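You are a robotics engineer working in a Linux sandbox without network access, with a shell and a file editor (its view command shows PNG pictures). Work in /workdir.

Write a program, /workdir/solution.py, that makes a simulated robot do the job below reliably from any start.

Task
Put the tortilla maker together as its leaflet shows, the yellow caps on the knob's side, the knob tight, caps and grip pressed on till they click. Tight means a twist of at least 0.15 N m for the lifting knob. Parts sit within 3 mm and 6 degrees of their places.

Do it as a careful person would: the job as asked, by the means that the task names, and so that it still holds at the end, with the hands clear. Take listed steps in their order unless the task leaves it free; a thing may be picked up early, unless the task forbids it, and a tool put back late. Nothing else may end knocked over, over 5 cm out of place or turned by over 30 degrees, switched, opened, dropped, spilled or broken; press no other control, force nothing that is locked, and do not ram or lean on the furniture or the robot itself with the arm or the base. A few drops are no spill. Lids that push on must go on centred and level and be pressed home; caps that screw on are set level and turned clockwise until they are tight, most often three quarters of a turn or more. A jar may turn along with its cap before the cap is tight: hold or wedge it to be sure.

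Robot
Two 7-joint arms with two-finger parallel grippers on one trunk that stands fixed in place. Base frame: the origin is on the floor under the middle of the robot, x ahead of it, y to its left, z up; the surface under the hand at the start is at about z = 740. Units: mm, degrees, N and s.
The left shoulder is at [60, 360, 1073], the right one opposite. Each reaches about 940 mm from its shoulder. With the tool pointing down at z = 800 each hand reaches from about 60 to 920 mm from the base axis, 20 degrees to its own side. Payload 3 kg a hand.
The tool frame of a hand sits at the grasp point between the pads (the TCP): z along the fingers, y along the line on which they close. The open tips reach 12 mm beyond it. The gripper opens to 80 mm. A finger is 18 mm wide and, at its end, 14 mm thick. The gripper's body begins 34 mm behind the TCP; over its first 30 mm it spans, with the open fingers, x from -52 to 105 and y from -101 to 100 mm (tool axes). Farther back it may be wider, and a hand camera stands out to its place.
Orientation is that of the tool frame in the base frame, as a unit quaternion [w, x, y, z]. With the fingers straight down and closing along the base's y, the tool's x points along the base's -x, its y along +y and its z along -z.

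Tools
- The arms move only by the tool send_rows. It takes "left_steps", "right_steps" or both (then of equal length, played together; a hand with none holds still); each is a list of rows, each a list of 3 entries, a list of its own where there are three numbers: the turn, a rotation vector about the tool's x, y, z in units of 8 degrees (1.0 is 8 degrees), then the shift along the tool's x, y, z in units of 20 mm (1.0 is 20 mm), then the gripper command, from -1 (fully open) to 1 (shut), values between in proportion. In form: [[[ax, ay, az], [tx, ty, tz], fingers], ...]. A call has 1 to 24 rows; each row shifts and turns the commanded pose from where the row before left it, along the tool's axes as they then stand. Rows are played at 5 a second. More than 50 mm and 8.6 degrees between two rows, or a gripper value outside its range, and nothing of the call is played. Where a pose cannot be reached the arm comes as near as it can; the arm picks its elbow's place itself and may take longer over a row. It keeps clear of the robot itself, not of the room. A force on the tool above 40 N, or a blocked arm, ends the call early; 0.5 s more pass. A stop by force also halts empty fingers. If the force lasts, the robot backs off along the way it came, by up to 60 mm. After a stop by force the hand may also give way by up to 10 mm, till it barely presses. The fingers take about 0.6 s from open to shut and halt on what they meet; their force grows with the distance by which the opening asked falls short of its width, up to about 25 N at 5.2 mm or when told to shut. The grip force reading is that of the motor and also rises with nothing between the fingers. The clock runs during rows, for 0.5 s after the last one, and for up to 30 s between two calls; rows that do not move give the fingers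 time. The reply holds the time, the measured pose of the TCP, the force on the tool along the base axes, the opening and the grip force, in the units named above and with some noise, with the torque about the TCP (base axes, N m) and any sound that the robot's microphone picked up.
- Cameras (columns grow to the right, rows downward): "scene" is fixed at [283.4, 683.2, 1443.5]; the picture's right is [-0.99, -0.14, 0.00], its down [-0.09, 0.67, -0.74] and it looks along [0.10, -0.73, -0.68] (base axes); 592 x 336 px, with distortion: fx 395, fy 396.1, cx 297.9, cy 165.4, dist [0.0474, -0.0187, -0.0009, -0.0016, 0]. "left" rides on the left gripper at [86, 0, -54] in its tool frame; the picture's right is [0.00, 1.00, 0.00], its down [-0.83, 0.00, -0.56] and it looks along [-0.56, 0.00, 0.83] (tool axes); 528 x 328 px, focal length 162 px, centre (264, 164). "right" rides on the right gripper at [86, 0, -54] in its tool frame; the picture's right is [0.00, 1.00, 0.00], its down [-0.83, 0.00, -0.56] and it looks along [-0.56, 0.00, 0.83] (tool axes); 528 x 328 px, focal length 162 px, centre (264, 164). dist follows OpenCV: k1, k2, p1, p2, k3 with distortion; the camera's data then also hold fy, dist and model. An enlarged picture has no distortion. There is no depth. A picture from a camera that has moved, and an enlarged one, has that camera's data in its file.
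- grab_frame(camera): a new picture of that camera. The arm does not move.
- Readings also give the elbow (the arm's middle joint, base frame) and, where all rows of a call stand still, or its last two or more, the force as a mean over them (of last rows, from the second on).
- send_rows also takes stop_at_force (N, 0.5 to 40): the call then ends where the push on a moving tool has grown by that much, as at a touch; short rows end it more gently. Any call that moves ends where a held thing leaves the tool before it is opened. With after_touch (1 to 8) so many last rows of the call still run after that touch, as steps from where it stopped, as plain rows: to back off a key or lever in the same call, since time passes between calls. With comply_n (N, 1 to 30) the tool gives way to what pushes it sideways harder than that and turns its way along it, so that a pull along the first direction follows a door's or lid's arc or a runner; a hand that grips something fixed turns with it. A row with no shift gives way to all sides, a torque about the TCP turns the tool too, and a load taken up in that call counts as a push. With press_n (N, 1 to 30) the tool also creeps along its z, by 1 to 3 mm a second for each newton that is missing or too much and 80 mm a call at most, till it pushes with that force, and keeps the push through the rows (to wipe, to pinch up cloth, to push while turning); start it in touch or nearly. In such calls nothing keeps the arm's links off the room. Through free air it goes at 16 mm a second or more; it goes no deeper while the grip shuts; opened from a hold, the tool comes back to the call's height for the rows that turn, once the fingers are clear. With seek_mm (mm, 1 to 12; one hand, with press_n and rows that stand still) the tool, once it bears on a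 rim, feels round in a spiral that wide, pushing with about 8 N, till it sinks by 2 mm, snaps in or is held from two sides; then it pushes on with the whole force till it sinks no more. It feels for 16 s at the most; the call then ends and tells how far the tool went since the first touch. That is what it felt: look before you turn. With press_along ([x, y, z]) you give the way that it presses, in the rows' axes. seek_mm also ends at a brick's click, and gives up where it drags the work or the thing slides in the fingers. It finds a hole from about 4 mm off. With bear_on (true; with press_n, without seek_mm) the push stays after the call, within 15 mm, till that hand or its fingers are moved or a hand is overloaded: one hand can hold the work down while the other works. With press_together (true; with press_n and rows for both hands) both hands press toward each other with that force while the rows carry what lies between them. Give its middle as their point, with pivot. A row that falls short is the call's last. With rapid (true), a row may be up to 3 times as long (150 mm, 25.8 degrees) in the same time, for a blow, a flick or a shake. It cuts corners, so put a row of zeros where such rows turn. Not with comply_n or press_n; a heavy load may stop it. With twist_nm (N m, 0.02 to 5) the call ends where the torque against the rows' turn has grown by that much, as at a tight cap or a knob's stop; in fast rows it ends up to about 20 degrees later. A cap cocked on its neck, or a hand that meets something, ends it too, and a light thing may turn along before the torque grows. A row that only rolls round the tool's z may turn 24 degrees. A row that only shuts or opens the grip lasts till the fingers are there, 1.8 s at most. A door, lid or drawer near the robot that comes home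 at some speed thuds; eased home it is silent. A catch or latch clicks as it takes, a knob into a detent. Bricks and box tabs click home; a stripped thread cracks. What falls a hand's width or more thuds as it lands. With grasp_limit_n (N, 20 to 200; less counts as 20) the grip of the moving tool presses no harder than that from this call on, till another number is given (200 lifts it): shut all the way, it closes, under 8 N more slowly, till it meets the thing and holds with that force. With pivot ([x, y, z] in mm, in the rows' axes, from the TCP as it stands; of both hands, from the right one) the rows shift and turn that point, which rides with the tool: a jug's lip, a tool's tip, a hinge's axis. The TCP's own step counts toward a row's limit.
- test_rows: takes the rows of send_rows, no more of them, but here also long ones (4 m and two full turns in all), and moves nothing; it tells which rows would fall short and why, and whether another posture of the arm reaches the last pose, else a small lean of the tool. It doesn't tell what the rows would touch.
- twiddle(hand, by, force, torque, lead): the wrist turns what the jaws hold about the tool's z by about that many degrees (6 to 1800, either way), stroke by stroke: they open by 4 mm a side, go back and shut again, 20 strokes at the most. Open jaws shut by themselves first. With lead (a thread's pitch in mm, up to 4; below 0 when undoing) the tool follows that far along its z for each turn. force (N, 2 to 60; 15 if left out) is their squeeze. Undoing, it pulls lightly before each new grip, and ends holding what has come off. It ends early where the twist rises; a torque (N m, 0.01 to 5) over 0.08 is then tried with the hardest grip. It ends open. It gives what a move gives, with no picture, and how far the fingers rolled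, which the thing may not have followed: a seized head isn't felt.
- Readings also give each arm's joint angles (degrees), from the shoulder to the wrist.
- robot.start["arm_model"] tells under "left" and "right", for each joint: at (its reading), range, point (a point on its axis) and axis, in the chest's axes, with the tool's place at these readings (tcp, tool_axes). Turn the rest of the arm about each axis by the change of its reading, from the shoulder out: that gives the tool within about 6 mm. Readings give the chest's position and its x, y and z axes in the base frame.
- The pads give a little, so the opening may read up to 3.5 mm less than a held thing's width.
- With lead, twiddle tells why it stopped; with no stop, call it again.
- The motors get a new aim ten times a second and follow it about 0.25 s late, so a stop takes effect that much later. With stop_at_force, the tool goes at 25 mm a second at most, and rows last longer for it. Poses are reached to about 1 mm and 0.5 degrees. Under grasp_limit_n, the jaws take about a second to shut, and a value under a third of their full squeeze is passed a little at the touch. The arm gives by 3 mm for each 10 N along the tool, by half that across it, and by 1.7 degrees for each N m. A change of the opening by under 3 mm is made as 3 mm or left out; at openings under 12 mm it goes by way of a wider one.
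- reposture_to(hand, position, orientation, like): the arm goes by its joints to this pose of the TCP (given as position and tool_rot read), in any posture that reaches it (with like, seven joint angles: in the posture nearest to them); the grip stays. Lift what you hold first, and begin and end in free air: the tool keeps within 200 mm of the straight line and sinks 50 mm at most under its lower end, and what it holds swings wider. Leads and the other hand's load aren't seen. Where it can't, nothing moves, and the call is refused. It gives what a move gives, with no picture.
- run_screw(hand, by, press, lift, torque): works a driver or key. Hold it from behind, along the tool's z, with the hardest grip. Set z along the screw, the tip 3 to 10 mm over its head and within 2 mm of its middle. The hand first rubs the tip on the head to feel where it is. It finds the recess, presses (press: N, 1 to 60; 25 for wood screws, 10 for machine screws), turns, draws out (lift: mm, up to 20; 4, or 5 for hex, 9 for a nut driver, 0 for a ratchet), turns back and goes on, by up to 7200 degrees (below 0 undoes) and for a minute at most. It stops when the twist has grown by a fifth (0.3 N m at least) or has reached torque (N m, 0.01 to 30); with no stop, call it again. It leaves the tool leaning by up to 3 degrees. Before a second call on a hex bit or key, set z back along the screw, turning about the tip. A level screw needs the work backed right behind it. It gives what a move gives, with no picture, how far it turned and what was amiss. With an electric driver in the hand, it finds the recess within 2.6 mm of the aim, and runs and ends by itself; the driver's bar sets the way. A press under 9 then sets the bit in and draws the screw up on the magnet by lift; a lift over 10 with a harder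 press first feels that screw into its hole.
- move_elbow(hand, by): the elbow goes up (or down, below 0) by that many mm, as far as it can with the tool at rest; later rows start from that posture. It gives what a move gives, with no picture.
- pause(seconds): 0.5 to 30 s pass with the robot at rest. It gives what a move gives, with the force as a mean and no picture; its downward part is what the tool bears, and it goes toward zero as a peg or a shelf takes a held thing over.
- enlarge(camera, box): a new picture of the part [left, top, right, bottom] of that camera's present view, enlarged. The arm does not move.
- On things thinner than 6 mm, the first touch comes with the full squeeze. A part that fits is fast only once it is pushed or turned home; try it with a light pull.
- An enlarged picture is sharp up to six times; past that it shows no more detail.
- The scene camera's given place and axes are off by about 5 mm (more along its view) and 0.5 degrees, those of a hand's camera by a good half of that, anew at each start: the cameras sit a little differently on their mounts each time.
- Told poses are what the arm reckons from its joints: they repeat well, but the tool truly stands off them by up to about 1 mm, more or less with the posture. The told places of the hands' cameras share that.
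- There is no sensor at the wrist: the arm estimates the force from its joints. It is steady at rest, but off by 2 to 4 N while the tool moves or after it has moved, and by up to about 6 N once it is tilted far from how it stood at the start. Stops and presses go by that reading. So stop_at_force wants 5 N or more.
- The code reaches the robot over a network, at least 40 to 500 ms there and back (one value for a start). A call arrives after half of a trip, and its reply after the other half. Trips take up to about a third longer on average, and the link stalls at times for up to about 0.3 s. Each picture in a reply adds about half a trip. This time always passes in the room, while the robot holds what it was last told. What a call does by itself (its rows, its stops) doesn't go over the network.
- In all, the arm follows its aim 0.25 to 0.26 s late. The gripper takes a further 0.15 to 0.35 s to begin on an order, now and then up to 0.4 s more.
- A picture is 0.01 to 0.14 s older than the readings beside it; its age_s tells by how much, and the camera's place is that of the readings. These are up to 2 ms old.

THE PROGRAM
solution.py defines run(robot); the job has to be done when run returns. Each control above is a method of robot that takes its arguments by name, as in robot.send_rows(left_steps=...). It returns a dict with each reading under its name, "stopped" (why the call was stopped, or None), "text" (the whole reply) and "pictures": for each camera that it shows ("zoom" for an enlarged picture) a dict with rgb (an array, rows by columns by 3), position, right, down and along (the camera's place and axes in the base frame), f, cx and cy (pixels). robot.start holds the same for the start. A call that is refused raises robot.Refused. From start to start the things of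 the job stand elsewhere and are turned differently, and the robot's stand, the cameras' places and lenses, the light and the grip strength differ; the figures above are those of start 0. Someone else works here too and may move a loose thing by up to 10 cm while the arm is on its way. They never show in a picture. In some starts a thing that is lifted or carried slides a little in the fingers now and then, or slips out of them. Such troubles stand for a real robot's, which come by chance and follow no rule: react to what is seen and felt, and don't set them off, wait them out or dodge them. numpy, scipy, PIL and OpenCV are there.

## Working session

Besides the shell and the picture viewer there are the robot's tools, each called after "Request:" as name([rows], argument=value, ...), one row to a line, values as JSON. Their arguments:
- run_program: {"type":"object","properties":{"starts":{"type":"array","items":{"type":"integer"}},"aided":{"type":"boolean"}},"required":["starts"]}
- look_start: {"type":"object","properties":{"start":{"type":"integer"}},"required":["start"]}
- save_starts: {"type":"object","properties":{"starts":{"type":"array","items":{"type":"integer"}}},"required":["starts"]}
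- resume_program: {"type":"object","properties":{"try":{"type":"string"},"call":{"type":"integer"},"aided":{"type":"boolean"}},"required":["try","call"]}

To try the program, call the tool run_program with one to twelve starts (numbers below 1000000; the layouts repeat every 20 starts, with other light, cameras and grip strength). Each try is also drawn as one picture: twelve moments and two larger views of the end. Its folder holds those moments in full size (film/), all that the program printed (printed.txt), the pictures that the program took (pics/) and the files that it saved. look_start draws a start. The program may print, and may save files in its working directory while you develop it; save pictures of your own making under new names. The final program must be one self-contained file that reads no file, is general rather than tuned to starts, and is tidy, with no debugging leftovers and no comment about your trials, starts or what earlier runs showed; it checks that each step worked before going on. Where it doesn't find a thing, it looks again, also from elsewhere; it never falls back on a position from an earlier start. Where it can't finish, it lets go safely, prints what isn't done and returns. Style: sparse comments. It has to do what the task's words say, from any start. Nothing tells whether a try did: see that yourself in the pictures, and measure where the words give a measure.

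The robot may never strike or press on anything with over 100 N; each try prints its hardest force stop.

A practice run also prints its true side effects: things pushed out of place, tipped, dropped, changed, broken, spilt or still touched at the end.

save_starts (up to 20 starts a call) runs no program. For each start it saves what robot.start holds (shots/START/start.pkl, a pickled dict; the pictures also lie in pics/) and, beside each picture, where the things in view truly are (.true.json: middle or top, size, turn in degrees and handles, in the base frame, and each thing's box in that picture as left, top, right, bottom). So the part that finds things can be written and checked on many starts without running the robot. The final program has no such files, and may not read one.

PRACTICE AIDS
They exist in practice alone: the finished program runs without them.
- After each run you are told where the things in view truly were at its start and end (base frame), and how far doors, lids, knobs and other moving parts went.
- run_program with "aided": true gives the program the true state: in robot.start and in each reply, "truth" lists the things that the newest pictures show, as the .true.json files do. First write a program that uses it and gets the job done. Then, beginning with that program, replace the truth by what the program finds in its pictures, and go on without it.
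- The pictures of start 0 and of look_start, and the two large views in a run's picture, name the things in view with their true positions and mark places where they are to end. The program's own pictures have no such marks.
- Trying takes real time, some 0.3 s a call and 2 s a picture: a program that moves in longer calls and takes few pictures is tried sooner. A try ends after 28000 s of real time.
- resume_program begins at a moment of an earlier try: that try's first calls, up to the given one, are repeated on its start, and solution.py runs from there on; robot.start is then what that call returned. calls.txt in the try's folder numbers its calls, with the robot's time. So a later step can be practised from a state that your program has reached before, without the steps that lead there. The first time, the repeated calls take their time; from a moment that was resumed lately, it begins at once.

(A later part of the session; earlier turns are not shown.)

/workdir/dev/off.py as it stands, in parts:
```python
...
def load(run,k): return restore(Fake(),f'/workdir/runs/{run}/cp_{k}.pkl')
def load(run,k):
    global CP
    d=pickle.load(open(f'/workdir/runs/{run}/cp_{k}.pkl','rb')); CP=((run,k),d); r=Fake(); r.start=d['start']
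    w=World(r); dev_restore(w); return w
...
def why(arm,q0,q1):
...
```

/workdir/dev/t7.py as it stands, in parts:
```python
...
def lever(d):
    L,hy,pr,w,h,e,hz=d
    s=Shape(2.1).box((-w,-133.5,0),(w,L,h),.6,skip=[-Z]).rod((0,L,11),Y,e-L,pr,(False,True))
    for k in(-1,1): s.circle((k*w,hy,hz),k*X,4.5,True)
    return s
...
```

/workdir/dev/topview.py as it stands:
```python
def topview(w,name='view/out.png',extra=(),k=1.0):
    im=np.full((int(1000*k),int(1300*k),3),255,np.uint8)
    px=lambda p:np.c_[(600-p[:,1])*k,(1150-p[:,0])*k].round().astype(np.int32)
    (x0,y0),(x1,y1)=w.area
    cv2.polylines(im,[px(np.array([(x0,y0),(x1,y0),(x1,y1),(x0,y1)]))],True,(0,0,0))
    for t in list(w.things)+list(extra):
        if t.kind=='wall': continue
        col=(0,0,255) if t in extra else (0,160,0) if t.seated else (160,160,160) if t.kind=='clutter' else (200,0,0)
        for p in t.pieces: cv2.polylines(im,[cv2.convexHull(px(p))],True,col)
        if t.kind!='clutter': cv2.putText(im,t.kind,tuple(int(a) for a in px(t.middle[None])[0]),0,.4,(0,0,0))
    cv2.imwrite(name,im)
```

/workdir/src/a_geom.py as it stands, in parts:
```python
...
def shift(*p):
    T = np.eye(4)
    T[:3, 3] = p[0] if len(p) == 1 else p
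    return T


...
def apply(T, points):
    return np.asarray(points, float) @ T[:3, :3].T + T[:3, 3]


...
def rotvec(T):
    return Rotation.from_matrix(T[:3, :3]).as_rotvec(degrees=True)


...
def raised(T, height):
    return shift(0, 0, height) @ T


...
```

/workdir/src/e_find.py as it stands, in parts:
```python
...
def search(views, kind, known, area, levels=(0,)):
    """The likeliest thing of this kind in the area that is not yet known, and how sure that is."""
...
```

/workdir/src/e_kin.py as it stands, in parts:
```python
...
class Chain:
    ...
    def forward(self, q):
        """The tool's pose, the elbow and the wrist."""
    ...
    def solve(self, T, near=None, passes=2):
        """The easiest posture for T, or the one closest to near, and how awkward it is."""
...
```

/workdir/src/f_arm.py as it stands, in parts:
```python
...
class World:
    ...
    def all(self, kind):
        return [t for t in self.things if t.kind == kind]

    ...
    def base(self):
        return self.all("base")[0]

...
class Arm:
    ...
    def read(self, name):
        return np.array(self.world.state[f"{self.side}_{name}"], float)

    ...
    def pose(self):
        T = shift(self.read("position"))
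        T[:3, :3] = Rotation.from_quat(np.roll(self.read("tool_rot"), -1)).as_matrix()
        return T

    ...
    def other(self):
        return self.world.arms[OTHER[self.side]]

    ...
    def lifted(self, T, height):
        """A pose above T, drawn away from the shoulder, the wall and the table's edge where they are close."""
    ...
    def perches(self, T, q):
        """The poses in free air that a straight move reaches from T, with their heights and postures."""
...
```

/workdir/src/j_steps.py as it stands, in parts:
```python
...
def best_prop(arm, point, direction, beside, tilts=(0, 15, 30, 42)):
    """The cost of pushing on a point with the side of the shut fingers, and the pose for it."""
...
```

```bash
cd /workdir && ls runs/036_start57/*.pkl | tr '\n' ' '; grep -n -A12 "CHECKPOINT 16" runs/036_start57/log.txt | cut -c1-220; cat > /tmp/a.py <<'E'
exec(open('dev/off.py').read())
np.set_printoptions(precision=1,suppress=True,linewidth=200)
for run,k in (('036_start57','f949'),('036_start55','f847')):
    w=load(run,k)
    print(run, w.area, w.base.pose[:3,3], [(t.kind,t.middle) for t in w.things if not t.seated])
    for a in w.arms.values():
        q=a.read('joint angles'); print(a.side,a.pose[:3,3],rotvec(a.pose),q,a.gap,a.held and a.held.kind, why(a,q,q), [p[0] for p in a.perches(a.pose,q)])
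E
python3 /tmp/a.py; grep -B14 -A3 "no free way" runs/036_start57/log.txt | head -60 | cut -c1-200
```

```text
runs/036_start57/cp_0.pkl runs/036_start57/cp_1.pkl runs/036_start57/cp_10.pkl runs/036_start57/cp_11.pkl runs/036_start57/cp_12.pkl runs/036_start57/cp_13.pkl runs/036_start57/cp_14.pkl runs/036_start57/cp_15.pkl runs/036_start57/cp_16.pkl runs/036_start57/cp_2.pkl runs/036_start57/cp_3.pkl runs/036_start57/cp_4.pkl runs/036_start57/cp_5.pkl runs/036_start57/cp_6.pkl runs/036_start57/cp_7.pkl runs/036_start57/cp_8.pkl runs/036_start57/cp_9.pkl runs/036_start57/cp_f187.pkl runs/036_start57/cp_f661.pkl runs/036_start57/cp_f949.pkl runs/036_start57/cp_f951.pkl runs/036_start57/cp_f953.pkl runs/036_start57/cp_f955.pkl runs/036_start57/cp_f957.pkl runs/036_start57/views_100.pkl runs/036_start57/views_240.pkl runs/036_start57/views_715.pkl 295:[948 1145s r1970] CHECKPOINT 16
296-[948 1145s r1978] take grip right [ 371.42 -309.05  758.5 ] 8.63 [-180.    0.    0.]
297-[949 1154s r1983] FAILED Failed('no free way for the right arm') 
298-  Traceback (most recent call last):
299-    File "solution.py", line 2149, in persist
300-      return step(world, *arguments)
301-    File "solution.py", line 2085, in fit_grip
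302-      push_fit(world, "grip", shift(0, 125, 80) @ turn(Z, 90), (lever, (0, 149, 11), (0, 149, 80)), lever, (0, -118, 11))
303-      ~~~~~~~~^^^^^^^^^^^^^^^^^^^^^^^^^^^^^^^^^^^^^^^^^^^^^^^^^^^^^^^^^^^^^^^^^^^^^^^^^^^^^^^^^^^^^^^^^^^^^^^^^^^^^^^^^^^
304-    File "solution.py", line 2045, in push_fit
305-      grasp, seat = fetch(world, Task(kind, [seat @ roll for roll in ROLLS], (depth + 20) * out, extra=backing))
306-                    ~~~~~^^^^^^^^^^^^^^^^^^^^^^^^^^^^^^^^^^^^^^^^^^^^^^^^^^^^^^^^^^^^^^^^^^^^^^^^^^^^^^^^^^^^^^^
307-    File "solution.py", line 1719, in fetch
036_start57 [[ 190 -516]
 [ 737  520]] [396.1 -76.  738.9] [('wall', array([ 550. , -682.5, 1000. ])), ('leaflet', array([727.5, -33.2, 870.1])), ('base', array([396.1, -76. , 750.9])), ('holder', array([280.7, 146.8, 750. ])), ('rest', array([ 332.4, -307.1,  747. ])), ('grip', array([ 371.4, -309.1,  758.5])), ('clutter', array([406., 492., 794.]))]
left [ 450.3  369.5 1200.1] [  -0.2 -179.9   -0. ] [ -1.1 -30.5  -0.2 129.7  -0.2  80.9  -1.3] 0.0 None {} [0, 25, 50, 80, 120, 170, 230]
right [ 295.  -119.7  874.3] [ 116.  -125.7  -12.7] [110.3 -26.  -76.4 160.8 -28.6  39.3 -23.6] 34.2 None {('links', 'wall'): -2} []
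036_start55 [[ 430 -520]
 [ 976  520]] [638.7 -93.  739.1] [('wall', array([ 550. , -686.5, 1000. ])), ('leaflet', array([966.9, -40. , 870.1])), ('base', array([638.7, -93. , 751.1])), ('holder', array([530.2, 147.2, 750. ])), ('rest', array([ 528.5, -309.7,  747. ])), ('grip', array([ 565.4, -300.1,  788.9])), ('clutter', array([580., 488., 788.]))]
left [ 449.5  370.4 1200.4] [  0. 180.   0.] [ -2.1 -30.7   0.4 129.9   0.2  80.8  -1.7] 0.0 None {} [0, 25, 50, 80, 120, 170, 230]
right [820.7 -86.8 827.5] [-168.    -3.2    1. ] [  15.7   69.9    3.9   43.6    8.9   64.2 -169. ] 24.9 grip {} [0, 25, 50, 80, 120]
[926 1117s r1906] anchor [1.84 0.13 0.  ]
[926 1117s r1906] align cap daim [ 0.32  8.36 -0.1 ] 0.13 hold [-13.73  -0.06   6.58] base [395.72 -75.65 738.94] [ -0.    -0.   -94.47]
[931 1122s r1914] anchor [ 1.98 -0.06  0.  ]
[931 1122s r1914] align cap daim [-0.35 -0.23 -0.  ] 0.01 hold [-13.72  -0.07   6.57] base [395.58 -75.9  738.94] [ -0.    -0.   -94.47]
[934 1128s r1926] advance [ 0.96 11.96  0.  ] moved [ 0.8 12.1  0. ] left -0.13 [-1.6 -1.1  1.7] False
[934 1128s r1926] squeeze [1.22 0.6 ] 0.00 [-1.6 -1.1  1.7]
[935 1129s r1930] squeeze [2.32 1.29] 2.73 [-1.6 -2.2  1.3]
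[936 1130s r1934] squeeze [6.95 5.57] 3.18 [-2.2 -6.8  2.8]
[937 1131s r1938] squeeze [12.56 10.88] 3.56 [ -1.3 -12.5   4.1]
[938 1132s r1942] squeeze [18.42 15.98] 3.77 [ -2.2 -18.3   6.7]
[939 1133s r1946]   > send_rows heard: snap
[939 1133s r1946] squeeze [21.32 20.9 ] 4.77 [ -2.3 -21.2   4. ]
[948 1145s r1970] CHECKPOINT 16
[948 1145s r1978] take grip right [ 371.42 -309.05  758.5 ] 8.63 [-180.    0.    0.]
[949 1154s r1983] FAILED Failed('no free way for the right arm') 
  Traceback (most recent call last):
    File "solution.py", line 2149, in persist
      return step(world, *arguments)
--
                    ~~~~~^^^^^^^^^^^^^^^^^^^^^^^^^^^^^^^^^^^^^^^^^^^^^^^^^^^^^^^^^^^^^^^^^^^^^^^^^^^^^^^^^^^^^^^
    File "solution.py", line 1719, in fetch
      take(thing, grasp)
      ~~~~^^^^^^^^^^^^^^
    File "solution.py", line 1569, in take
      close_on(thing, grasp)
      ~~~~~~~~^^^^^^^^^^^^^^
    File "solution.py", line 1552, in close_on
      arm.travel(raised(backed(thing.pose @ grasp.tool, 25), 25))
      ~~~~~~~~~~^^^^^^^^^^^^^^^^^^^^^^^^^^^^^^^^^^^^^^^^^^^^^^^^^
    File "solution.py", line 1085, in travel
      first, stops, last = self.route(T)
                           ~~~~~~~~~~^^^
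    File "solution.py", line 1081, in route
      raise Failed(f"no free way for the {self.side} arm")
  <run_path>.Failed: no free way for the right arm
  
[949 1154s r1983] CHECKPOINT f949
[951 1156s r1985] FAILED Failed('no free way for the right arm') 
  Traceback (most recent call last):
    File "solution.py", line 2146, in persist
      clear_hands(world)
      ~~~~~~~~~~~^^^^^^^
    File "solution.py", line 2138, in clear_hands
      arm.park()
      ~~~~~~~~^^
    File "solution.py", line 1116, in park
      self.travel(self.home)
      ~~~~~~~~~~~^^^^^^^^^^^
    File "solution.py", line 1085, in travel
      first, stops, last = self.route(T)
                           ~~~~~~~~~~^^^
    File "solution.py", line 1081, in route
      raise Failed(f"no free way for the {self.side} arm")
  <run_path>.Failed: no free way for the right arm
  
[951 1156s r1985] CHECKPOINT f951
[953 1158s r1987] FAILED Failed('no free way for the right arm') 
  Traceback (most recent call last):
    File "solution.py", line 2146, in persist
      clear_hands(world)
```

```bash
cd /workdir && cat src/e_kin.py; grep -B8 -A16 "no free way" runs/036_start55/log.txt | grep -v '\^\^' | head -60 | cut -c1-200
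```

```text
# ---------------------------------------------------------------- kinematics

def spin(v, axis, a):
    c, s = np.cos(a)[..., None], np.sin(a)[..., None]
    return v * c + np.cross(axis, v) * s + axis * (v @ axis)[..., None] * (1 - c)


def spin_angle(axis, u, v):
    return np.arctan2(np.cross(u, v) @ axis, np.sum(u * v, -1) - (u @ axis) * (v @ axis))


def two_spins(first, second, u, v, branch):
    """Angles about two crossing axes, taken in this order, that bring u to v."""
    k = first @ second
    a, b = (u @ first - k * (v @ second)) / (1 - k * k), (v @ second - k * (u @ first)) / (1 - k * k)
    rest = (np.sum(u * u, -1) - a * a - b * b - 2 * a * b * k) / (1 - k * k)
    c = branch * np.sqrt(np.where(rest < 0, np.nan, rest))
    mid = a[..., None] * first + b[..., None] * second + c[..., None] * np.cross(first, second)
    return spin_angle(first, u, mid), spin_angle(second, mid, v)


class Chain:
    """Forward and inverse kinematics of one arm."""

    def __init__(self, model, chest):
        self.zero = np.array(model["at"])
        self.low, self.high = np.array(model["range"]).T
        self.points = apply(chest, model["point"])
        self.axes = unit(np.array(model["axis"]) @ chest[:3, :3].T)
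        self.tool = chest @ frame(model["tcp"], model["tool_axes"])
        self.shoulder = self.points[0]

    def forward(self, q):
        """The tool's pose, the elbow and the wrist."""
        T, joints = np.eye(4), []
        for point, axis, a in zip(self.points, self.axes, q - self.zero):
            joints.append(apply(T, point))
            step = turn(axis, a)
            step[:3, 3] = point - step[:3, :3] @ point
            T = T @ step
        return T @ self.tool, joints[3], joints[4]

    def postures(self, T, rolls):
        """Joint angles that reach T with the last joint at each of the rolls, and how awkward each is."""
        P, A = self.points, self.axes
        S, W = self.shoulder, P[4]
        if np.linalg.norm(T[:3, 3] - 207 * T[:3, 2] - S) > 810:
            return np.zeros((0, 7)), np.zeros(0)
        G = T @ inv(self.tool)
        t7, b1, b2 = (g.ravel() for g in np.meshgrid(np.radians(rolls - self.zero[6]), (1, -1), (1, -1)))
        seen = spin(apply(inv(G), S) - P[6], A[6], t7) + P[6] - W
        u, v = W - P[3], S - P[3]
        cosine = (u @ u + v @ v - np.sum(seen ** 2, 1)) / (2 * np.linalg.norm(u) * np.linalg.norm(v))
        folded = spin_angle(A[3], u, v)
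        t4 = folded - np.sign(folded) * np.arccos(np.where(np.abs(cosine) > 1, np.nan, cosine))
        t6, t5 = two_spins(A[5], A[4], seen, spin(v, A[3], -t4) - u, b1)
        keep = np.isfinite(t5)
        t4, t5, t6, t7, b2 = (a[keep] for a in (t4, t5, t6, t7, b2))
        upper = np.array([A[2], A[3], -v])[:, None]
        for axis, t in zip(A[3:], (t4, t5, t6, t7)):
            upper = spin(upper, axis, -t)
        upper = upper @ G[:3, :3].T
        t2, t1 = two_spins(A[1], A[0], A[2], upper[0], b2)
        t3 = spin_angle(A[2], A[3], spin(spin(upper[1], A[0], -t1), A[1], -t2))
        q = np.degrees(np.stack([t1, t2, t3, t4, t5, t6, t7], 1)) + self.zero
        q[:, :6] = (q[:, :6] + 180) % 360 - 180
        spare = np.minimum(q - self.low, self.high - q) * (1, 1, 1, 2, 1, 1, 0.7)
        spare[:, 3] = np.minimum(spare[:, 3], q[:, 3] - 28)
        swivel, rise = upper[1:, :, 2]
        cost = np.sum(np.clip(1 - spare / 25, 0, None) ** 2, 1) * 4 + (q[:, 2] / 40) ** 2 + (q[:, 4] / 70) ** 4 + 8 * swivel ** 2
        good = (spare.min(1) > 6) & (rise > -50) & (np.abs(q[:, 2]) < 105) & (np.abs(swivel) < 0.75)
        return q[good], cost[good]

    def solve(self, T, near=None, passes=2):
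        """The easiest posture for T, or the one closest to near, and how awkward it is."""
        rolls, best = np.arange(self.low[6], self.high[6], 2.0), (None, np.inf)
        for _ in range(passes):
            q, cost = self.postures(T, rolls)
            if not len(q):
                break
            k = np.argmin(cost if near is None else cost + np.sum(((q - near) / 30) ** 2, 1))
            best, rolls = (q[k], cost[k]), q[k, 6] + np.linspace(-2, 2, 81)
        return best


[824 994s r1713]   > send_rows heard: snap
[824 994s r1713] squeeze [10.7 13. ] 2.50 [ -2.1 -10.8   3.5]
[833 1005s r1733] CHECKPOINT 16
[833 1005s r1743] take grip right [ 566.24 -299.33  758.5 ] 13.46 [-180.    0.    0.]
[838 1019s r1754]    weak fit fit_0838_194_grip 0.56
[838 1019s r1754] inspect grip [(0.91, 136), (0.56, 146)] [-0.96  0.06  0.  ] 0.59
[840 1022s r1756] advance [ -0.   0. -25.] moved [  0.1  -0.3 -24.8] left 0.20 [-0.6  1.2  2.7] False
[841 1023s r1758] closed 24.90 38.0 [0.1 0.8 2.1]
[847 1032s r1775] FAILED Failed('no free way for the left arm') 
  Traceback (most recent call last):
    File "solution.py", line 2149, in persist
      return step(world, *arguments)
    File "solution.py", line 2085, in fit_grip
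      push_fit(world, "grip", shift(0, 125, 80) @ turn(Z, 90), (lever, (0, 149, 11), (0, 149, 80)), lever, (0, -118, 11))
    File "solution.py", line 2047, in push_fit
      prop(arm.other, apply(mate.pose, back), -inward)
    File "solution.py", line 1998, in prop
      arm.travel(shift(-12 * direction) @ T)
    File "solution.py", line 1085, in travel
      first, stops, last = self.route(T)
    File "solution.py", line 1081, in route
      raise Failed(f"no free way for the {self.side} arm")
  <run_path>.Failed: no free way for the left arm
  
[847 1032s r1775] CHECKPOINT f847
[857 1047s r1793] advance [-0.  -0.  -7.5] moved [ 0.3 -0.1 -6.1] left 1.40 [-1.4  3.5  3.2] False
[911 1092s r1844] follow_base 0.81 0.45 0.16
[911 1092s r1858] take grip right [655.09 105.19 752.74] 11.36 [  0. 180.   0.]
[916 1111s r1870] inspect grip [(0.96, 143), (0.85, 137)] [-0.66  0.7  -0.08] 0.54
[918 1114s r1872] advance [  0.  -0. -25.] moved [ -0.7  -0.1 -25.4] left -0.40 [ 0.4  1.6 -0.6] False
[919 1115s r1873] closed 24.90 38.4 [ 0.7  1.7 -0.5]
[925 1123s r1885] route left 1 0 50 None
[929 1131s r1894] advance [12.99  0.61 -0.  ] moved [12.7  0.6 -0.3] left 0.29 [ 1.3  0.2 -0.9] False
[933 1132s r1897] anchor [ 0.66 -1.11  0.  ]
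[933 1132s r1897] align grip daim [-7.59 -1.55 -0.03] 0.47 hold [13.37 -0.02  2.85] base [638.91 -93.59 739.05] [  0.     0.   -87.42]
[938 1134s r1902] anchor [ 0.73 -0.07  0.  ]
[938 1134s r1902] align grip daim [ 0.    0.27 -0.01] 0.42 hold [13.41 -0.01  2.83] base [638.88 -93.39 739.05] [  0.     0.   -87.37]
[941 1141s r1914] advance [-24.47  -1.16   0.  ] moved [-23.5  -1.4  -0.4] left 0.96 [0.8 2.4 1.1] False
[941 1141s r1914] squeeze [0.91 0.15] 0.00 [0.8 2.4 1.1]
```

```bash
cd /workdir && cat > /tmp/a.py <<'E'
exec(open('dev/off.py').read())
np.set_printoptions(precision=1,suppress=True,linewidth=200)
w=load('036_start55','f847'); a=w.arms['left']; lever=w.all('lever')[0]
d=w.base.pose[:3,1]
cost,T=best_prop(a,apply(lever.pose,(0,-118,11)),d,a.other.read('joint angles')); T=shift(-12*d)@T
q=a.chain.solve(T)[0]
print(cost,T[:3,3],q,why(a,q,q),[p[0] for p in a.perches(T,q)])
for h in (25,50,80,120,170):
    t=a.chain.solve(raised(T,h),q)[0]; print(h,why(a,t,t))
w=load('036_start57','f949'); a=w.arms['right']; q=a.read('joint angles'); print(a.chain.forward(q)[1],a.read('elbow'))
for h in (0,25,50,80,120,170,230):
    t=a.chain.solve(a.lifted(a.pose,h),q)[0]; print(h,t,t is not None and why(a,t,t))
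    t=a.chain.solve(a.lifted(a.pose,h))[0]; print('   best',t,t is not None and (why(a,t,t),why(a,q,t)))
E
python3 /tmp/a.py; grep -E "^#9[34][0-9] |right_joint|right_elbow|right_pos" runs/036_start57/raw.txt | tail -150 | grep -A12 -E "^#94[4-9]" | cut -c1-130 | head -30
```

```text
6.612311376991782 [497.  -96.4 825.4] [  29.9   35.7    9.2  124.6  -34.2  -12.9 -102. ] {('hand', 'lever'): 12, ('hand', 'tall post'): 12} [50]
25 {('hand', 'lever'): 12, ('hand', 'tall post'): 12}
50 {}
80 {'arm': 4}
120 {'arm': -16}
170 {'arm': -28}
[ 177.4 -445.7 1365.4] [ 177.  -446.1 1364.8]
0 [ 99.4 -16.7 -61.9 161.9 -11.4  35.7 -35.9] {}
   best [ 43.3  -8.6   0.1 161.8  14.7  36.1 -54.5] ({}, {('links', 'wall'): -2})
25 [ 99.5 -17.4 -60.4 157.1 -10.4  41.  -35.6] {}
   best [ 43.3  -9.1  -0.2 157.   12.9  41.4 -52.7] ({}, {('links', 'wall'): -2})
50 [ 96.9 -20.3 -57.  154.6 -11.7  46.  -33.8] {}
   best [ 42.9 -11.6  -0.1 154.6  11.8  46.1 -51.5] ({}, {('links', 'wall'): -2})
80 [ 93.  -24.8 -52.4 153.2 -13.6  51.9 -31.4] {('links', 'wall'): 1}
   best [ 42.6 -15.7  -0.  153.3  10.8  51.4 -50.3] ({}, {('links', 'wall'): -2})
120 [ 90.1 -29.7 -47.8 150.6 -14.4  59.3 -29.2] {('links', 'wall'): -24}
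   best [ 42.2 -20.2  -0.  150.8   9.8  58.5 -49. ] ({}, {('links', 'wall'): -4})
170 [ 88.5 -34.1 -43.6 146.3 -14.1  67.9 -27.4] {('links', 'wall'): -45}
   best [ 41.8 -24.5   0.  146.5   9.1  66.9 -47.8] ({}, {('links', 'wall'): -8})
230 [ 88.6 -37.3 -40.2 139.8 -13.1  77.4 -25.7] {('links', 'wall'): -59}
   best [ 41.6 -27.6  -0.1 140.    8.5  76.4 -46.5] ({}, {('links', 'wall'): -13})
#944 send_rows {}
right_position: [295.0, -119.7, 874.3]
right_joint angles: [110.3, -26.0, -76.4, 160.8, -28.6, 39.3, -23.6]
right_elbow: [177.0, -446.1, 1364.8]
#945 send_rows {}
right_position: [295.0, -119.7, 874.3]
right_joint angles: [110.3, -26.0, -76.4, 160.8, -28.6, 39.3, -23.6]
right_elbow: [177.0, -446.1, 1364.8]
#946 reposture_to {'hand': 'left', 'position': [450.0, 370.0, 1200.0], 'orientation': [6.123233995736766e-17, 0.0, 1.0, 0.0], 'lik
right_position: [295.0, -119.7, 874.3]
right_joint angles: [110.3, -26.0, -76.4, 160.8, -28.6, 39.3, -23.6]
right_elbow: [177.0, -446.1, 1364.8]
#947 send_rows {}
right_position: [295.0, -119.7, 874.3]
right_joint angles: [110.3, -26.0, -76.4, 160.8, -28.6, 39.3, -23.6]
right_elbow: [177.0, -446.1, 1364.8]
#948 enlarge {'camera': 'right', 'box': [0, 93, 281, 268]}
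#949 send_rows {}
right_position: [295.0, -119.7, 874.3]
right_joint angles: [110.3, -26.0, -76.4, 160.8, -28.6, 39.3, -23.6]
right_elbow: [177.0, -446.1, 1364.8]
right_position: [295.0, -119.7, 874.3]
right_joint angles: [110.3, -26.0, -76.4, 160.8, -28.6, 39.3, -23.6]
right_elbow: [177.0, -446.1, 1364.8]
right_position: [295.0, -119.7, 874.3]
right_joint angles: [110.3, -26.0, -76.4, 160.8, -28.6, 39.3, -23.6]
right_elbow: [177.0, -446.1, 1364.8]
right_position: [295.0, -119.7, 874.3]
right_joint angles: [110.3, -26.0, -76.4, 160.8, -28.6, 39.3, -23.6]
right_elbow: [177.0, -446.1, 1364.8]
```

```bash
cd /workdir && cat > /tmp/a.py <<'E'
import re,glob,numpy as np
for d in sorted(glob.glob('runs/03[56]_*')):
    raw=open(d+'/raw.txt').read()
    rows=[]
    for m in re.finditer(r'#(\d+) (\w+)(.*?)(?=\n#\d+ |\Z)',raw,re.S):
        e=re.search(r'right_elbow: (\[.*?\])',m.group(3)); 
        if e:
            rows.append((eval(e.group(1))[1],int(m.group(1)),m.group(2),e.group(1),re.search(r'right_position: (\[.*?\])',m.group(3)).group(1),re.search(r'right_joint angles: (\[.*?\])',m.group(3)).group(1)))
    print(d[5:],min(rows))
E
python3 /tmp/a.py; grep -E "^#9[0-4][0-9] |right_joint" runs/036_start57/raw.txt | grep -A1 -E "^#9(1[5-9]|[2-4])" | cut -c1-90 | grep -v -e enlarge -e '^--' | paste - - | head -30
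```

```text
035_start40 (-409.8, 369, 'reposture_to', '[40.1, -409.8, 1395.0]', '[361.2, -277.6, 916.6]', '[26.7, -20.3, -25.4, 165.1, 28.8, 47.0, 6.0]')
035_start41 (-387.9, 98, 'reposture_to', '[371.0, -387.9, 1169.1]', '[852.2, -430.0, 805.9]', '[-5.1, 58.3, 0.3, 71.9, -2.4, 35.5, -168.1]')
035_start42 (-373.9, 155, 'reposture_to', '[372.1, -373.9, 1169.1]', '[820.9, -393.6, 809.1]', '[-2.5, 58.3, -0.1, 66.8, 0.3, 55.0, -7.9]')
035_start44 (-377.9, 371, 'reposture_to', '[273.0, -377.9, 1320.2]', '[613.7, -420.4, 814.9]', '[-4.2, 26.2, -1.9, 125.4, 1.4, 28.4, 45.6]')
035_start45 (-375.0, 150, 'reposture_to', '[306.0, -375.0, 1288.0]', '[674.3, -392.7, 807.0]', '[-3.9, 34.2, 0.9, 112.1, -0.7, 33.9, -64.5]')
035_start46 (-374.1, 106, 'send_rows', '[314.0, -374.1, 1278.0]', '[639.1, -398.4, 759.1]', '[-2.8, 36.4, -0.9, 118.3, 1.5, 25.3, -1.4]')
035_start47 (-382.0, 215, 'reposture_to', '[331.9, -382.0, 1251.9]', '[734.5, -364.7, 809.2]', '[-6.6, 42.2, 6.9, 97.1, -7.2, 41.0, -176.0]')
035_start48 (-384.1, 94, 'send_rows', '[377.8, -384.1, 1144.1]', '[813.9, -421.7, 758.6]', '[-4.0, 62.8, -1.1, 66.4, 1.2, 50.7, -5.2]')
035_start49 (-396.0, 697, 'send_rows', '[281.0, -396.0, 1310.9]', '[558.4, -413.4, 763.0]', '[-10.5, 28.7, 3.6, 131.9, 19.2, 23.9, -127.3]')
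035_start52 (-392.0, 821, 'send_rows', '[278.9, -392.0, 1314.1]', '[554.2, -407.6, 763.6]', '[-9.7, 27.9, 4.0, 134.1, 24.0, 20.5, -117.8]')
036_start43 (-425.0, 82, 'reposture_to', '[19.1, -425.0, 1390.1]', '[326.0, -115.6, 962.5]', '[50.1, -28.1, -6.9, 168.2, -36.3, 29.5, -106.3]')
036_start50 (-444.0, 377, 'send_rows', '[222.0, -444.0, 1343.9]', '[410.1, -548.3, 765.0]', '[-26.9, 19.4, -0.9, 153.9, 2.1, 6.7, 69.3]')
036_start51 (-395.0, 225, 'reposture_to', '[269.1, -395.0, 1320.9]', '[637.4, -376.9, 838.6]', '[-14.2, 26.1, 12.0, 121.4, -5.5, 33.1, -177.9]')
036_start53 (-425.0, 361, 'send_rows', '[247.1, -425.0, 1333.2]', '[471.8, -514.7, 764.7]', '[-18.7, 22.6, -1.3, 146.3, 2.8, 11.2, 58.6]')
036_start54 (-432.9, 516, 'send_rows', '[251.1, -432.9, 1327.8]', '[484.5, -532.6, 765.1]', '[-20.7, 24.1, -1.1, 143.0, 2.6, 12.8, 67.2]')
036_start55 (-391.0, 420, 'send_rows', '[322.0, -391.0, 1265.1]', '[667.8, -440.0, 765.0]', '[-6.4, 39.3, -1.1, 111.2, 1.5, 29.6, 66.5]')
036_start56 (-397.9, 795, 'send_rows', '[204.8, -397.9, 1363.2]', '[475.7, -480.6, 815.6]', '[-13.1, 12.6, -2.8, 149.8, 1.2, 17.5, 60.5]')
036_start57 (-446.1, 943, 'send_rows', '[177.0, -446.1, 1364.8]', '[295.0, -119.4, 874.5]', '[110.2, -26.0, -76.3, 160.9, -28.7, 39.2, -23.5]')
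036_start58 (-381.0, 423, 'send_rows', '[330.0, -381.0, 1256.0]', '[686.4, -414.0, 764.8]', '[-4.3, 41.3, -0.6, 107.2, 1.0, 31.9, 40.2]')
036_start59 (-476.8, 1098, 'send_rows', '[165.9, -476.8, 1359.1]', '[307.8, -413.6, 763.1]', '[-72.2, 17.7, 52.7, 171.1, 38.1, 7.1, -150.5]')
#916 send_rows {}	right_joint angles: [42.5, 32.1, 3.4, 110.6, -2.8, 37.5, -162.4]
#917 reposture_to {'hand': 'right', 'position': [325.16283889779163, -116.77953781112478, 	right_joint angles: [44.0, -5.2, -3.7, 157.5, 13.2, 37.0, -56.4]
#918 send_rows {}	right_joint angles: [45.0, -1.8, -3.3, 166.0, 19.6, 25.5, -62.3]
#919 send_rows {}	right_joint angles: [45.0, -1.8, -3.3, 165.9, 19.6, 25.6, -62.3]
#920 reposture_to {'hand': 'left', 'position': [300.0985996856677, 11.205992585129676, 852	right_joint angles: [45.0, -1.8, -3.3, 165.9, 19.6, 25.6, -62.3]
#921 send_rows {}	right_joint angles: [45.0, -1.8, -3.3, 165.9, 19.6, 25.6, -62.3]
#922 send_rows {'stop_at_force': 6}	right_joint angles: [45.0, -1.8, -3.3, 165.9, 19.6, 25.6, -62.3]
#923 send_rows {}	right_joint angles: [45.0, -1.8, -3.3, 165.9, 19.6, 25.6, -62.3]
#927 send_rows {'stop_at_force': 10}	right_joint angles: [109.5, -2.8, -68.2, 165.2, 13.8, 24.9, -57.1]
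#928 send_rows {}	right_joint angles: [109.5, -2.9, -68.2, 165.2, 13.7, 24.9, -57.1]
#932 send_rows {'stop_at_force': 10}	right_joint angles: [109.5, -2.9, -68.2, 165.2, 13.7, 24.9, -57.1]
#933 send_rows {}	right_joint angles: [127.4, -19.9, -96.7, 163.2, -28.9, 27.5, -26.5]
#934 send_rows {'stop_at_force': 7}	right_joint angles: [131.8, -20.1, -99.3, 161.8, -28.1, 27.6, -25.5]
#935 send_rows {}	right_joint angles: [132.5, -20.1, -99.7, 161.6, -28.1, 27.6, -25.4]
#936 send_rows {}	right_joint angles: [132.7, -20.1, -99.9, 161.6, -28.0, 27.6, -25.3]
#937 send_rows {}	right_joint angles: [133.0, -20.1, -100.0, 161.5, -27.9, 27.8, -25.2]
#938 send_rows {}	right_joint angles: [133.2, -20.1, -100.1, 161.4, -27.9, 27.9, -25.1]
#939 send_rows {}	right_joint angles: [133.4, -20.1, -100.2, 161.3, -27.8, 28.1, -25.0]
#940 send_rows {}	right_joint angles: [133.2, -20.0, -100.1, 161.4, -27.9, 27.9, -25.1]
#941 send_rows {}	right_joint angles: [133.2, -20.0, -100.1, 161.4, -27.9, 27.9, -25.1]
#942 send_rows {}	right_joint angles: [120.0, -22.0, -86.6, 161.0, -27.4, 33.4, -25.3]
#943 send_rows {}	right_joint angles: [110.2, -26.0, -76.3, 160.9, -28.7, 39.2, -23.5]
#944 send_rows {}	right_joint angles: [110.3, -26.0, -76.4, 160.8, -28.6, 39.3, -23.6]
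#945 send_rows {}	right_joint angles: [110.3, -26.0, -76.4, 160.8, -28.6, 39.3, -23.6]
#946 reposture_to {'hand': 'left', 'position': [450.0, 370.0, 1200.0], 'orientation': [6.1	right_joint angles: [110.3, -26.0, -76.4, 160.8, -28.6, 39.3, -23.6]
#947 send_rows {}	right_joint angles: [110.3, -26.0, -76.4, 160.8, -28.6, 39.3, -23.6]
#949 send_rows {}	right_joint angles: [110.3, -26.0, -76.4, 160.8, -28.6, 39.3, -23.6]
```

```bash
cd /workdir && cat src/e_find.py; sed -n 1,148p src/c_parts.py
```

```text
# ---------------------------------------------------------------- finding things

def table_tint(views):
    """The table's colour: the warmer half of the brighter half of what lies on its plane."""
    spots = np.stack(np.meshgrid(span(180, 12) + 650, span(480, 12), TABLE), -1).reshape(-1, 3)
    samples = []
    for view in views:
        uv = view.project(spots)
        u, v = uv[view.inside(uv)].round().astype(int).T
        if len(u) > 50:
            samples.append(view.chroma[v, u][view.smooth[v, u, 1] >= np.median(view.smooth[v, u, 1])])
    samples = np.vstack(samples)
    tint = np.median(samples[samples[:, 1] > np.median(samples[:, 1])], 0)
    for _ in range(3):
        tint = samples[np.linalg.norm(samples - tint, axis=1) < 0.08].mean(0)
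    return tint


COLOUR = {"base": "walnut", "plate": "walnut", "lever": "walnut", "tall post": "walnut", "short post": "walnut",
          "leaflet": "white", "liner": "white", "holder": "shade", "rest": "other", "grip": "red", "knob": "red",
          "cap": "yellow", "pin": "steel"}
UPRIGHT = np.eye(4)
POST_STANCES = [UPRIGHT, turn(Y, 90), turn(X, 90), turn(X, 180)]
STANCES = {"leaflet": [turn(Y, 30)], "lever": [UPRIGHT, turn(Y, 90)], "short post": POST_STANCES, "tall post": POST_STANCES,
           "cap": [UPRIGHT, turn(Y, 90), turn(Y, -90)], "grip": [UPRIGHT, turn(Y, -90)], "knob": [UPRIGHT, turn(Y, 74), turn(Y, 180)]}
LOOKALIKES = {"plate": [turn(Z, 180)], "liner": [turn(Z, a) for a in (90, 180, 270)],
              "lever": [shift(0, 7, 0) @ turn(Z, 180), shift(0, 31, 0) @ turn(Z, 180)],
              "short post": [shift(0, 0, 66) @ turn(X, 180)], "tall post": [shift(0, 0, 90) @ turn(X, 180)],
              "cap": [shift(17.4, 0, 0) @ turn(Z, 180)], "grip": [shift(57, 0, 0) @ turn(Z, 180)]}
FIXTURES = ("base", "rest", "holder", "leaflet")
FREE = (6, 6, 6, 10, 10, 10)
REGION = np.array([(150, -660), (1100, 520)])
CELL = 4


def hull(views, colour, corner, size, known=(), cell=CELL, doubt=0.02):
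    """For each cell of a grid (z, x, y), the share of the views in which it has the colour."""
    hits, votes = np.zeros((2, size[2], size[0], size[1]), np.float32)
    for view in views:
        mask = view.mask(colour)
        explained = view.cover([p for t in known if colour in ("vivid", "other", COLOUR.get(t.kind)) for p in t.pieces], 2)
        screened = view.cover([p for t in known for p in t.pieces], 1)
        weight = np.where(explained, 0.05, np.where(screened & ~mask, 0.3, 1.0)) * ~view.cover(view.hand.pieces[:7], 5)
        layers = np.dstack([weight * np.where(explained, 0.4, mask), weight]).astype(np.float32)
        lens = np.array([(view.f, 0, view.centre[0]), (0, view.f, view.centre[1]), (0, 0, 1)]) @ inv(view.pose)[:3]
        for k in range(size[2]):
            to_pixels = np.c_[cell * lens[:, 1], cell * lens[:, 0], lens @ (*corner[:2], corner[2] + cell * k, 1)]
            warped = cv2.warpPerspective(layers, to_pixels, (size[1], size[0]), flags=cv2.INTER_NEAREST | cv2.WARP_INVERSE_MAP)
            hits[k] += warped[..., 0]
            votes[k] += warped[..., 1]
    return hits / (votes + doubt)


def on_floor(shape, T):
    T = T @ shift(-shape.skin.mean(0))
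    return raised(T, -apply(T, shape.skin)[:, 2].min())


@functools.cache
def probes(kind, stance):
    """A stance set on the floor, and points that should and should not have the thing's colour."""
    shape = SHAPES[kind]
    T = STANCES.get(kind, [UPRIGHT])[stance]
    if kind == "leaflet":
        foot = np.outer(span(205, 10), Y) + Z
        ends = np.array([(x, y, 1) for x in range(3, 20, 2) for y in (-200, 200)])
        return raised(T, 5), np.vstack([foot + 6 * X, ends]), np.vstack([foot - 6 * X, ends * (1, 1.15, 1)])
    if kind == "rest":
        loads = [(-81, -43), (-81, -3), (52, -43), (52, -3), (-20, 39), (20, 39)]
        gaps = [(x, y) for x in (-81, -20, 52) for y in (-23, 16, -62)] + [(85, -43), (85, -3), (-60, 39), (60, 39)]
        return T, *(np.array([(x + d, y + e, 16) for x, y in spots for d in (-4, 4) for e in (-3, 3)]) for spots in (loads, gaps))
    T = on_floor(shape, T)
    if kind == "holder":
        holes = np.array([(x + dx, dy, 21) for x in (-72, -24, 24, 72) for dx in (-4, 4) for dy in (-7, 0, 7)])
        return T, holes, np.vstack([holes + 17 * X, holes - 17 * X])
    skin, solids = apply(T, shape.skin), shape.placed(T)
    points = np.random.default_rng(0).uniform(skin.min(0) - (9, 9, 0), skin.max(0) + 9, (40000, 3))
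    gap, lateral = clearances(points, solids), clearances(points * (1, 1, 0), [p[np.abs(p[:, 2]) < 0.9] for p in solids])
    return T, points[gap < -0.7][:160], points[(gap > 4) & (gap < 9) & (lateral > -10)][:160]


def alike(kind, A, B, shift_limit, turn_limit):
    shape = SHAPES[kind]
    if np.linalg.norm(apply(A, shape.middle) - apply(B, shape.middle)) > shift_limit:
        return False
    if kind in ROUND:
        return lean(A[:3, :3] @ ROUND[kind], B[:3, :3] @ ROUND[kind]) < turn_limit
    return min(angle(A @ twin, B) for twin in twins(kind)) < turn_limit


def guesses(grid, corner, kind, levels, count):
    """The poses at which the thing best fills the coloured cells."""
    large = SHAPES[kind].is_large
    pad = 60 if large else 20
    padded = np.pad(grid, ((0, 26), (pad, pad), (pad, pad)), "edge")
    strides = np.array(padded.strides)[[1, 2, 0]] // padded.itemsize
    yaws = span(40, 2) if kind == "leaflet" else range(0, 360, 4 if large else 15)
    found = []
    for stance, level in itertools.product(range(len(STANCES.get(kind, [UPRIGHT]))), levels):
        pose, inner, outer = probes(kind, stance)
        layer = grid[min(int((level + inner[:, 2].mean()) / CELL), len(grid) - 1)]
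        cells = np.argwhere(cv2.dilate(layer, None, iterations=9 if kind in ("holder", "rest") else 1) > 0.55)
        cells = cells[(cells % 2 == 0).all(1)] if large else cells
        for yaw in yaws if len(cells) else ():
            spun = shift(CELL / 2, CELL / 2, level) @ turn(Z, yaw)
            filled, spilt = (padded.ravel()[((cells + pad) @ strides[:2])[:, None] + (apply(spun, p) // CELL).astype(int) @ strides]
                             for p in (inner, outer))
            score = filled.mean(1) - 0.6 * spilt.mean(1)
            found += [(score[k], (*(corner[:2] + CELL * cells[k]), TABLE + level), yaw, pose) for k in np.argsort(-score)[:3]]
    best = []
    for score, place, yaw, pose in sorted(found, key=lambda f: -f[0]):
        if len(best) == count or score < 0.3 or best and score < best[0][0] - 0.15:
            break
        T = shift(place) @ turn(Z, yaw) @ pose
        if not any(alike(kind, T, U, 15, 25) for _, U in best):
            best.append((score, T))
    return best


def sharpest(views, thing, count=5):
    points = thing.points
    shares = [v.inside(v.project(points)).mean() for v in views]
    showing = [v for v, share in zip(views, shares) if share > 0.4 * max(shares)]
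    return sorted(showing, key=lambda v: np.linalg.norm(v.pose[:3, 3] - thing.middle) / v.f)[:count]


def screens_for(thing, known):
    return [s for t in known if t is not thing and t.kind in SHAPES and t.clearance(thing.points, cap=90) < 90 for s in t.solids]


def grounded(thing):
    """The pose set exactly level on the table or on the rest; None where the thing doesn't lie so."""
    up = max(np.vstack([thing.pose[:3, :3].T, -thing.pose[:3, :3].T]), key=lambda axis: axis[2])
    T = shift(thing.middle) @ turn(unit(np.cross(up, Z)), lean(up, Z)) @ shift(-thing.middle) @ thing.pose
    drop = min(apply(T, thing.shape.skin)[:, 2].min() - TABLE - np.array([-0.5, 5.5]), key=abs)
    return raised(T, -drop) if lean(up, Z) < 2.5 and abs(drop) < 2.5 else None


def credit(views, shape, T, score, known):
    """The score of a pose, less where little of the thing would show or where it would lie inside another."""
    points, screens = apply(T, shape.skin), [s for t in known for s in t.solids]
    room = min([t.clearance(points) for t in known if t.kind in SHAPES] + [points[:, 2].min() - TABLE])
    shown = sum(len(view.outline(shape, T, screens)[0]) for view in views) / len(shape.edges)
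    return score * min(1, shown / 0.4) * (room > -6)


def settle(views, thing, known):
    """Takes a rough pose to the best one near it. Returns how well that is borne out."""
    views, screens, shape = sharpest(views, thing), screens_for(thing, known), thing.shape
    slide = span(15, 3) if shape.is_large else span(6, 2)
    moves = moves_about(shift(thing.middle), slide, slide, 0, 0, 0, span(2, 2) if shape.is_large else span(14, 7))
    T = moves[np.argmax(sweep(views, shape, thing.pose, moves, 1.5, screens))] @ thing.pose
    results = [fit(views, shape, T, (6, 6, 0, 0, 0, 6), (4, 2, 1.2), screens)]
    if results[0][1] < 0.85 and thing.kind not in FIXTURES:
        T, score = fit(views, shape, T, FREE, (6, 4, 3, 2, 1.2), screens)
        results.append((T, score - 0.04))
    thing.pose, score = max([(T, credit(views, shape, T, score, known)) for T, score in results], key=lambda r: r[1])
    return score


def tip_up(views, thing, known):
    """Like settle, for a thing that leans on another."""
    views, screens, shape, points = sharpest(views, thing), screens_for(thing, known), thing.shape, thing.points[::3]
    tilts = span(28, 4) if shape.is_large else span(42, 7)
    moves = moves_about(shift(thing.middle), span(8, 4), span(8, 4), 0, tilts, tilts, 0)
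    moves[:, 2, 3] = points[:, 2].min() - (moves[:, 2, :3] @ points.T).min(1)
    best = moves[np.argsort(-sweep(views, shape, thing.pose, moves, 2, screens))[:4]]
    results = [fit(views, shape, move @ thing.pose, FREE, (6, 4, 3, 2, 1.2), screens) for move in best]
    thing.pose, score = max([(T, credit(views, shape, T, score, known)) for T, score in results], key=lambda r: r[1])
    return score - 0.04


def search(views, kind, known, area, levels=(0,)):
    """The likeliest thing of this kind in the area that is not yet known, and how sure that is."""
    corner = np.r_[area[0], TABLE + CELL / 2]
    height = max(levels) + (100 if kind in ("tall post", "short post", "grip") else 52)
    grid = hull(views, COLOUR[kind], corner, (np.r_[area[1] - area[0], height] // CELL).astype(int).tolist(), known)
    best, top, filled = None, 0.0, 0.0
    for filling, T in guesses(grid, corner, kind, levels, 12):
        thing = Thing(kind, T)
        score = settle(views, thing, known)
        if score + filling > top + filled:
            best, top, filled = thing, score, filling
        if top > 0.88:
            break
    poses = [best.pose @ other for other in LOOKALIKES.get(kind, []) + [UPRIGHT]] if best else []
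    for refine in (settle, tip_up):
        for thing in [Thing(kind, T) for T in poses if refine is settle or top < 0.72 and kind not in FIXTURES]:
            score = refine(views, thing, known)
            if score > top:
                best, top = thing, score
    return best, top


def table_area(views):
    size = (np.ptp(REGION, axis=0) // CELL).tolist()
    top = hull(views, "table", np.r_[REGION[0], TABLE], size + [1])[0] > 0.5
    top = cv2.morphologyEx(top.astype(np.uint8), cv2.MORPH_OPEN, np.ones((5, 5)))
    rows = top.mean(1) > 0.25
    return np.array([REGION[0] + CELL * np.array([rows.argmax(), (top[rows].mean(0) > 0.15).argmax()]), REGION[1]])


def clutter(views, known, area, cell=12):
    """Blocks around whatever else stands on the table."""
    corner = np.r_[area[0], TABLE + cell / 2]
    grid = hull(views, "vivid", corner, (np.ptp(area, axis=0) // cell).astype(int).tolist() + [12], known, cell, 1.0) > 0.72
    points = corner + cell * np.argwhere(grid & grid[:4].any(0))[:, [1, 2, 0]]
    points = points[clearances(points, [s for t in known for s in t.solids]) > 22]
    tiles = points[:, :2] // (4 * cell)
    groups = [points[(tiles == tile).all(1)] for tile in np.unique(tiles, axis=0)]
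    shape = Shape()
    for group in (g for g in groups if len(g) > 3):
        shape.block((*(group.min(0)[:2] - cell / 2), TABLE), group.max(0) + cell / 2, 24)
    return [Thing("clutter", np.eye(4), shape)] if shape.solids else []


# ---------------------------------------------------------------- the parts
# The base's frame: x toward the notch and the knob, y toward the short posts, z up from the table.

def cross_hole(shape, half, y, z):
    for s in (-1, 1):
        shape.circle((s * half, y, z), s * X, 4.5, hole=True, weight=1.5)
    return shape


def base_shape():
    shape = Shape(3).cage((-85, -125, 0), (85, 125, 24), skip=(Z, -Z)).block((-85, -125, 0), (85, 125, 20))
    for s in (-1, 1):
        shape.block((-85, s * 71, 0), (85, s * 125, 24)).block((71, s * 16, 0), (85, s * 71, 24))
        shape.line((-85, s * 125, 24), (85, s * 125, 24), Z, s * Y).line((85, s * 16, 24), (85, s * 125, 24), Z, X)
        for t in (-1, 1):
            shape.recess(s * 26 - 7.2, t * 103 - 11.2, s * 26 + 7.2, t * 103 + 11.2, 24, weight=2)
    shape.block((-85, -71, 0), (-71, 71, 24)).line((-85, -125, 24), (-85, 125, 24), Z, -X)
    pocket = [(85, 16), (71, 16), (71, 71), (-71, 71), (-71, -71), (71, -71), (71, -16), (85, -16)]
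    for a, b in zip(pocket, pocket[1:]):
        shape.line((*a, 24), (*b, 24), Z, Z, dark=1, weight=0.4)
    return shape.line((85, -16, 20), (85, 16, 20), Z, X, weight=0.4)


def notch_shape():
    """What tells the base's two long sides apart: the notch's walls, and the unbroken rim across from them."""
    shape = Shape(2).line((-71, -13, 22.5), (-71, 13, 22.5), Z, Z)
    return shape.line((73, 16, 22.5), (83, 16, 22.5), Z, Z).line((73, -16, 22.5), (83, -16, 22.5), Z, Z)


def liner_shape():
    return (Shape(3).sheet((-69.3, -69.3, 0), (69.3, 69.3, 3.8), (X, Y, -X, -Y)).sheet((69.3, -14.8, 0), (98, 14.8, 3.8), (Y, -Y))
            .box((91, -14.5, 3.8), (98, 14.5, 21.7), 0.6, skip=(-Z,)))


def post_shape(height):
    shape = Shape(2).box((-10, -15, 16), (10, 15, height), 0.8).box((-7, -11, 0), (7, 11, 16), 0.3, skip=(Z,))
    return cross_hole(shape, 10, 0, height - 17)


def plate_shape():
    shape = Shape(3).box((-80, -87, 0), (80, 86, 20), 0.8, skip=(-Z,)).box((-14.8, -81, 20), (14.8, 118, 45), 0.8)
    return cross_hole(shape, 14.8, 103, 33).rod((55, -51, 20), Z, 11, 2.5, (False, True))


def lever_shape():
    shape = Shape(3).box((-15, -118, 0), (15, 125, 22), 0.8).rod((0, 125, 11), Y, 24, 7, (False, True))
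    return cross_hole(shape, 15, -103, 11)


def holder_shape():
    shape = Shape(4).box((-95, -22, 0), (95, 22, 21), skip=(-Z,))
    for x in (-72, -24, 24, 72):
        shape.recess(x - 8, -12, x + 8, 12, 21)
    return shape


def rest_shape():
    shape = Shape(4).box((-100, -60, 0), (100, 60, 6), skip=(-Z,))
    rails = [(-15, 15, 39, 14, 14)] + [r for y in (-43, -3) for r in ((48, 56, y, 9.5, 10.5), (-62, -20, y, 4.5, 15))]
    for (x0, x1, y, inner, top), s in itertools.product(rails, (-1, 1)):
        shape.block((x0, y + s * inner, 6), (x1, y + s * (inner + 3), top))
    for kind, T in ON_REST:
        shape.join(SHAPES[kind], T, solid=False)
    return shape


def leaflet_shape():
    """The leaning board, with y along its foot and z up its face."""
    return Shape(6).cage((0, -210, 0), (0.1, 210, 297), skip=(X,)).block((0, -210, 0), (14, 210, 297), 20)


@functools.cache
def hand_shape(opening):
    shape = Shape()
    finger = ((9, 0, 14.4, -5, 11.3), (10, 7, 22, -18, -5), (10.5, 12, 27, -34, -18))
    for s, (half, inner, outer, z0, z1) in itertools.product((-1, 1), finger):
        shape.block((-half, s * (opening / 2 + inner), z0), (half, s * (opening / 2 + outer), z1), 4)
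    for lo, hi in (((-20, -101, -60), (20, 101, -34)), ((-30, -103, -140), (30, 103, -60)),
                   ((-52, -19, -87), (-20, 19, -47)), ((68, -16, -87), (107, 16, -47)), ((30, -8, -100), (68, 8, -66))):
        shape.block(lo, hi)
    return shape


def pad_shape(opening):
    """The borders of the dark finger pads, as the hand's own camera sees them."""
    shape, g = Shape(0.8), opening / 2
    for s in (-1, 1):
        for a, b in (((8.79, 9.36, -4), (8.79, 9.36, 9)), ((8.8, 8.1, 10.55), (8.8, 1.8, 10.55)),
                     ((-8.8, 1.5, -4.56), (-8.8, 7.8, -4.56)), ((-7, 7.975, -5), (7, 7.975, -5))):
            shape.line((a[0], s * (g + a[1]), a[2]), (b[0], s * (g + b[1]), b[2]), X, X, dark=-s)
    return shape


SHAPES = {
    "base": base_shape(), "liner": liner_shape(), "short post": post_shape(66), "tall post": post_shape(90),
    "plate": plate_shape(), "lever": lever_shape(), "holder": holder_shape(), "leaflet": leaflet_shape(),
    "pin": Shape(1.5).rod((1, 0, 0), X, 17, 9).rod((18, 0, 0), X, 72.3, 4, (False, True)).rod((90.3, 0, 0), X, 11, 2.8, (False, True)),
    "cap": Shape(1.2).rod((0, 0, 0), X, 17.4, 8.95).circle((0, 0, 0), -X, 3.85, hole=True, weight=0.5),
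    "grip": Shape(2).rod((0, 0, 0), X, 54, 13).circle((0, 0, 0), -X, 8.1, hole=True).circle((60, 0, 0), X, 8.7),
    "knob": Shape(1.5).rod((0, 0, 0), Z, 10, 9.9, (True, False)).rod((0, 0, 14), Z, 10, 14).circle((0, 0, 28), Z, 9, weight=0.3),
}
ON_REST = [("grip", shift(-30, 39, 19))] + [(kind, shift(x, y, 15)) for kind, x in (("pin", -90), ("cap", 43)) for y in (-43, -3)]
SHAPES["rest"] = rest_shape()
ROUND = {"pin": X, "cap": X, "grip": X, "knob": Z}


def twins(kind):
    """The turns after which a part looks as before."""
    if kind == "lever":
        return [np.eye(4), shift(0, 0, 22) @ turn(Y, 180)]
    return [np.eye(4), turn(Z, 180)] if kind in ("short post", "tall post", "holder") else [np.eye(4)]


class Thing:
    def __init__(self, kind, pose, shape=None):
        self.kind = kind
        self.pose = pose
        self.shape = shape or SHAPES[kind]
        self.seated = False

    @property
    def middle(self):
        return apply(self.pose, self.shape.middle)

    @property
    def points(self):
        return apply(self.pose, self.shape.skin)

    @property
    def pieces(self):
        return [apply(self.pose, points) for points in self.shape.pieces]

    @property
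    def solids(self):
        return self.shape.placed(self.pose)

    def is_within(self, reach, point):
        local = (point - self.pose[:3, 3]) @ self.pose[:3, :3]
        return max(*(self.shape.lo - local), *(local - self.shape.hi)) < reach

    def clearance(self, points, radii=0.0, cap=40.0):
        local = apply(inv(self.pose), points)
        radii = np.broadcast_to(radii, len(local))
        outside = functools.reduce(np.maximum, np.maximum(self.shape.lo - local, local - self.shape.hi).T)
        near = outside - radii < cap
        return float((clearances(local[near], self.shape.solids) - radii[near]).min(initial=cap)) if near.any() else cap
```

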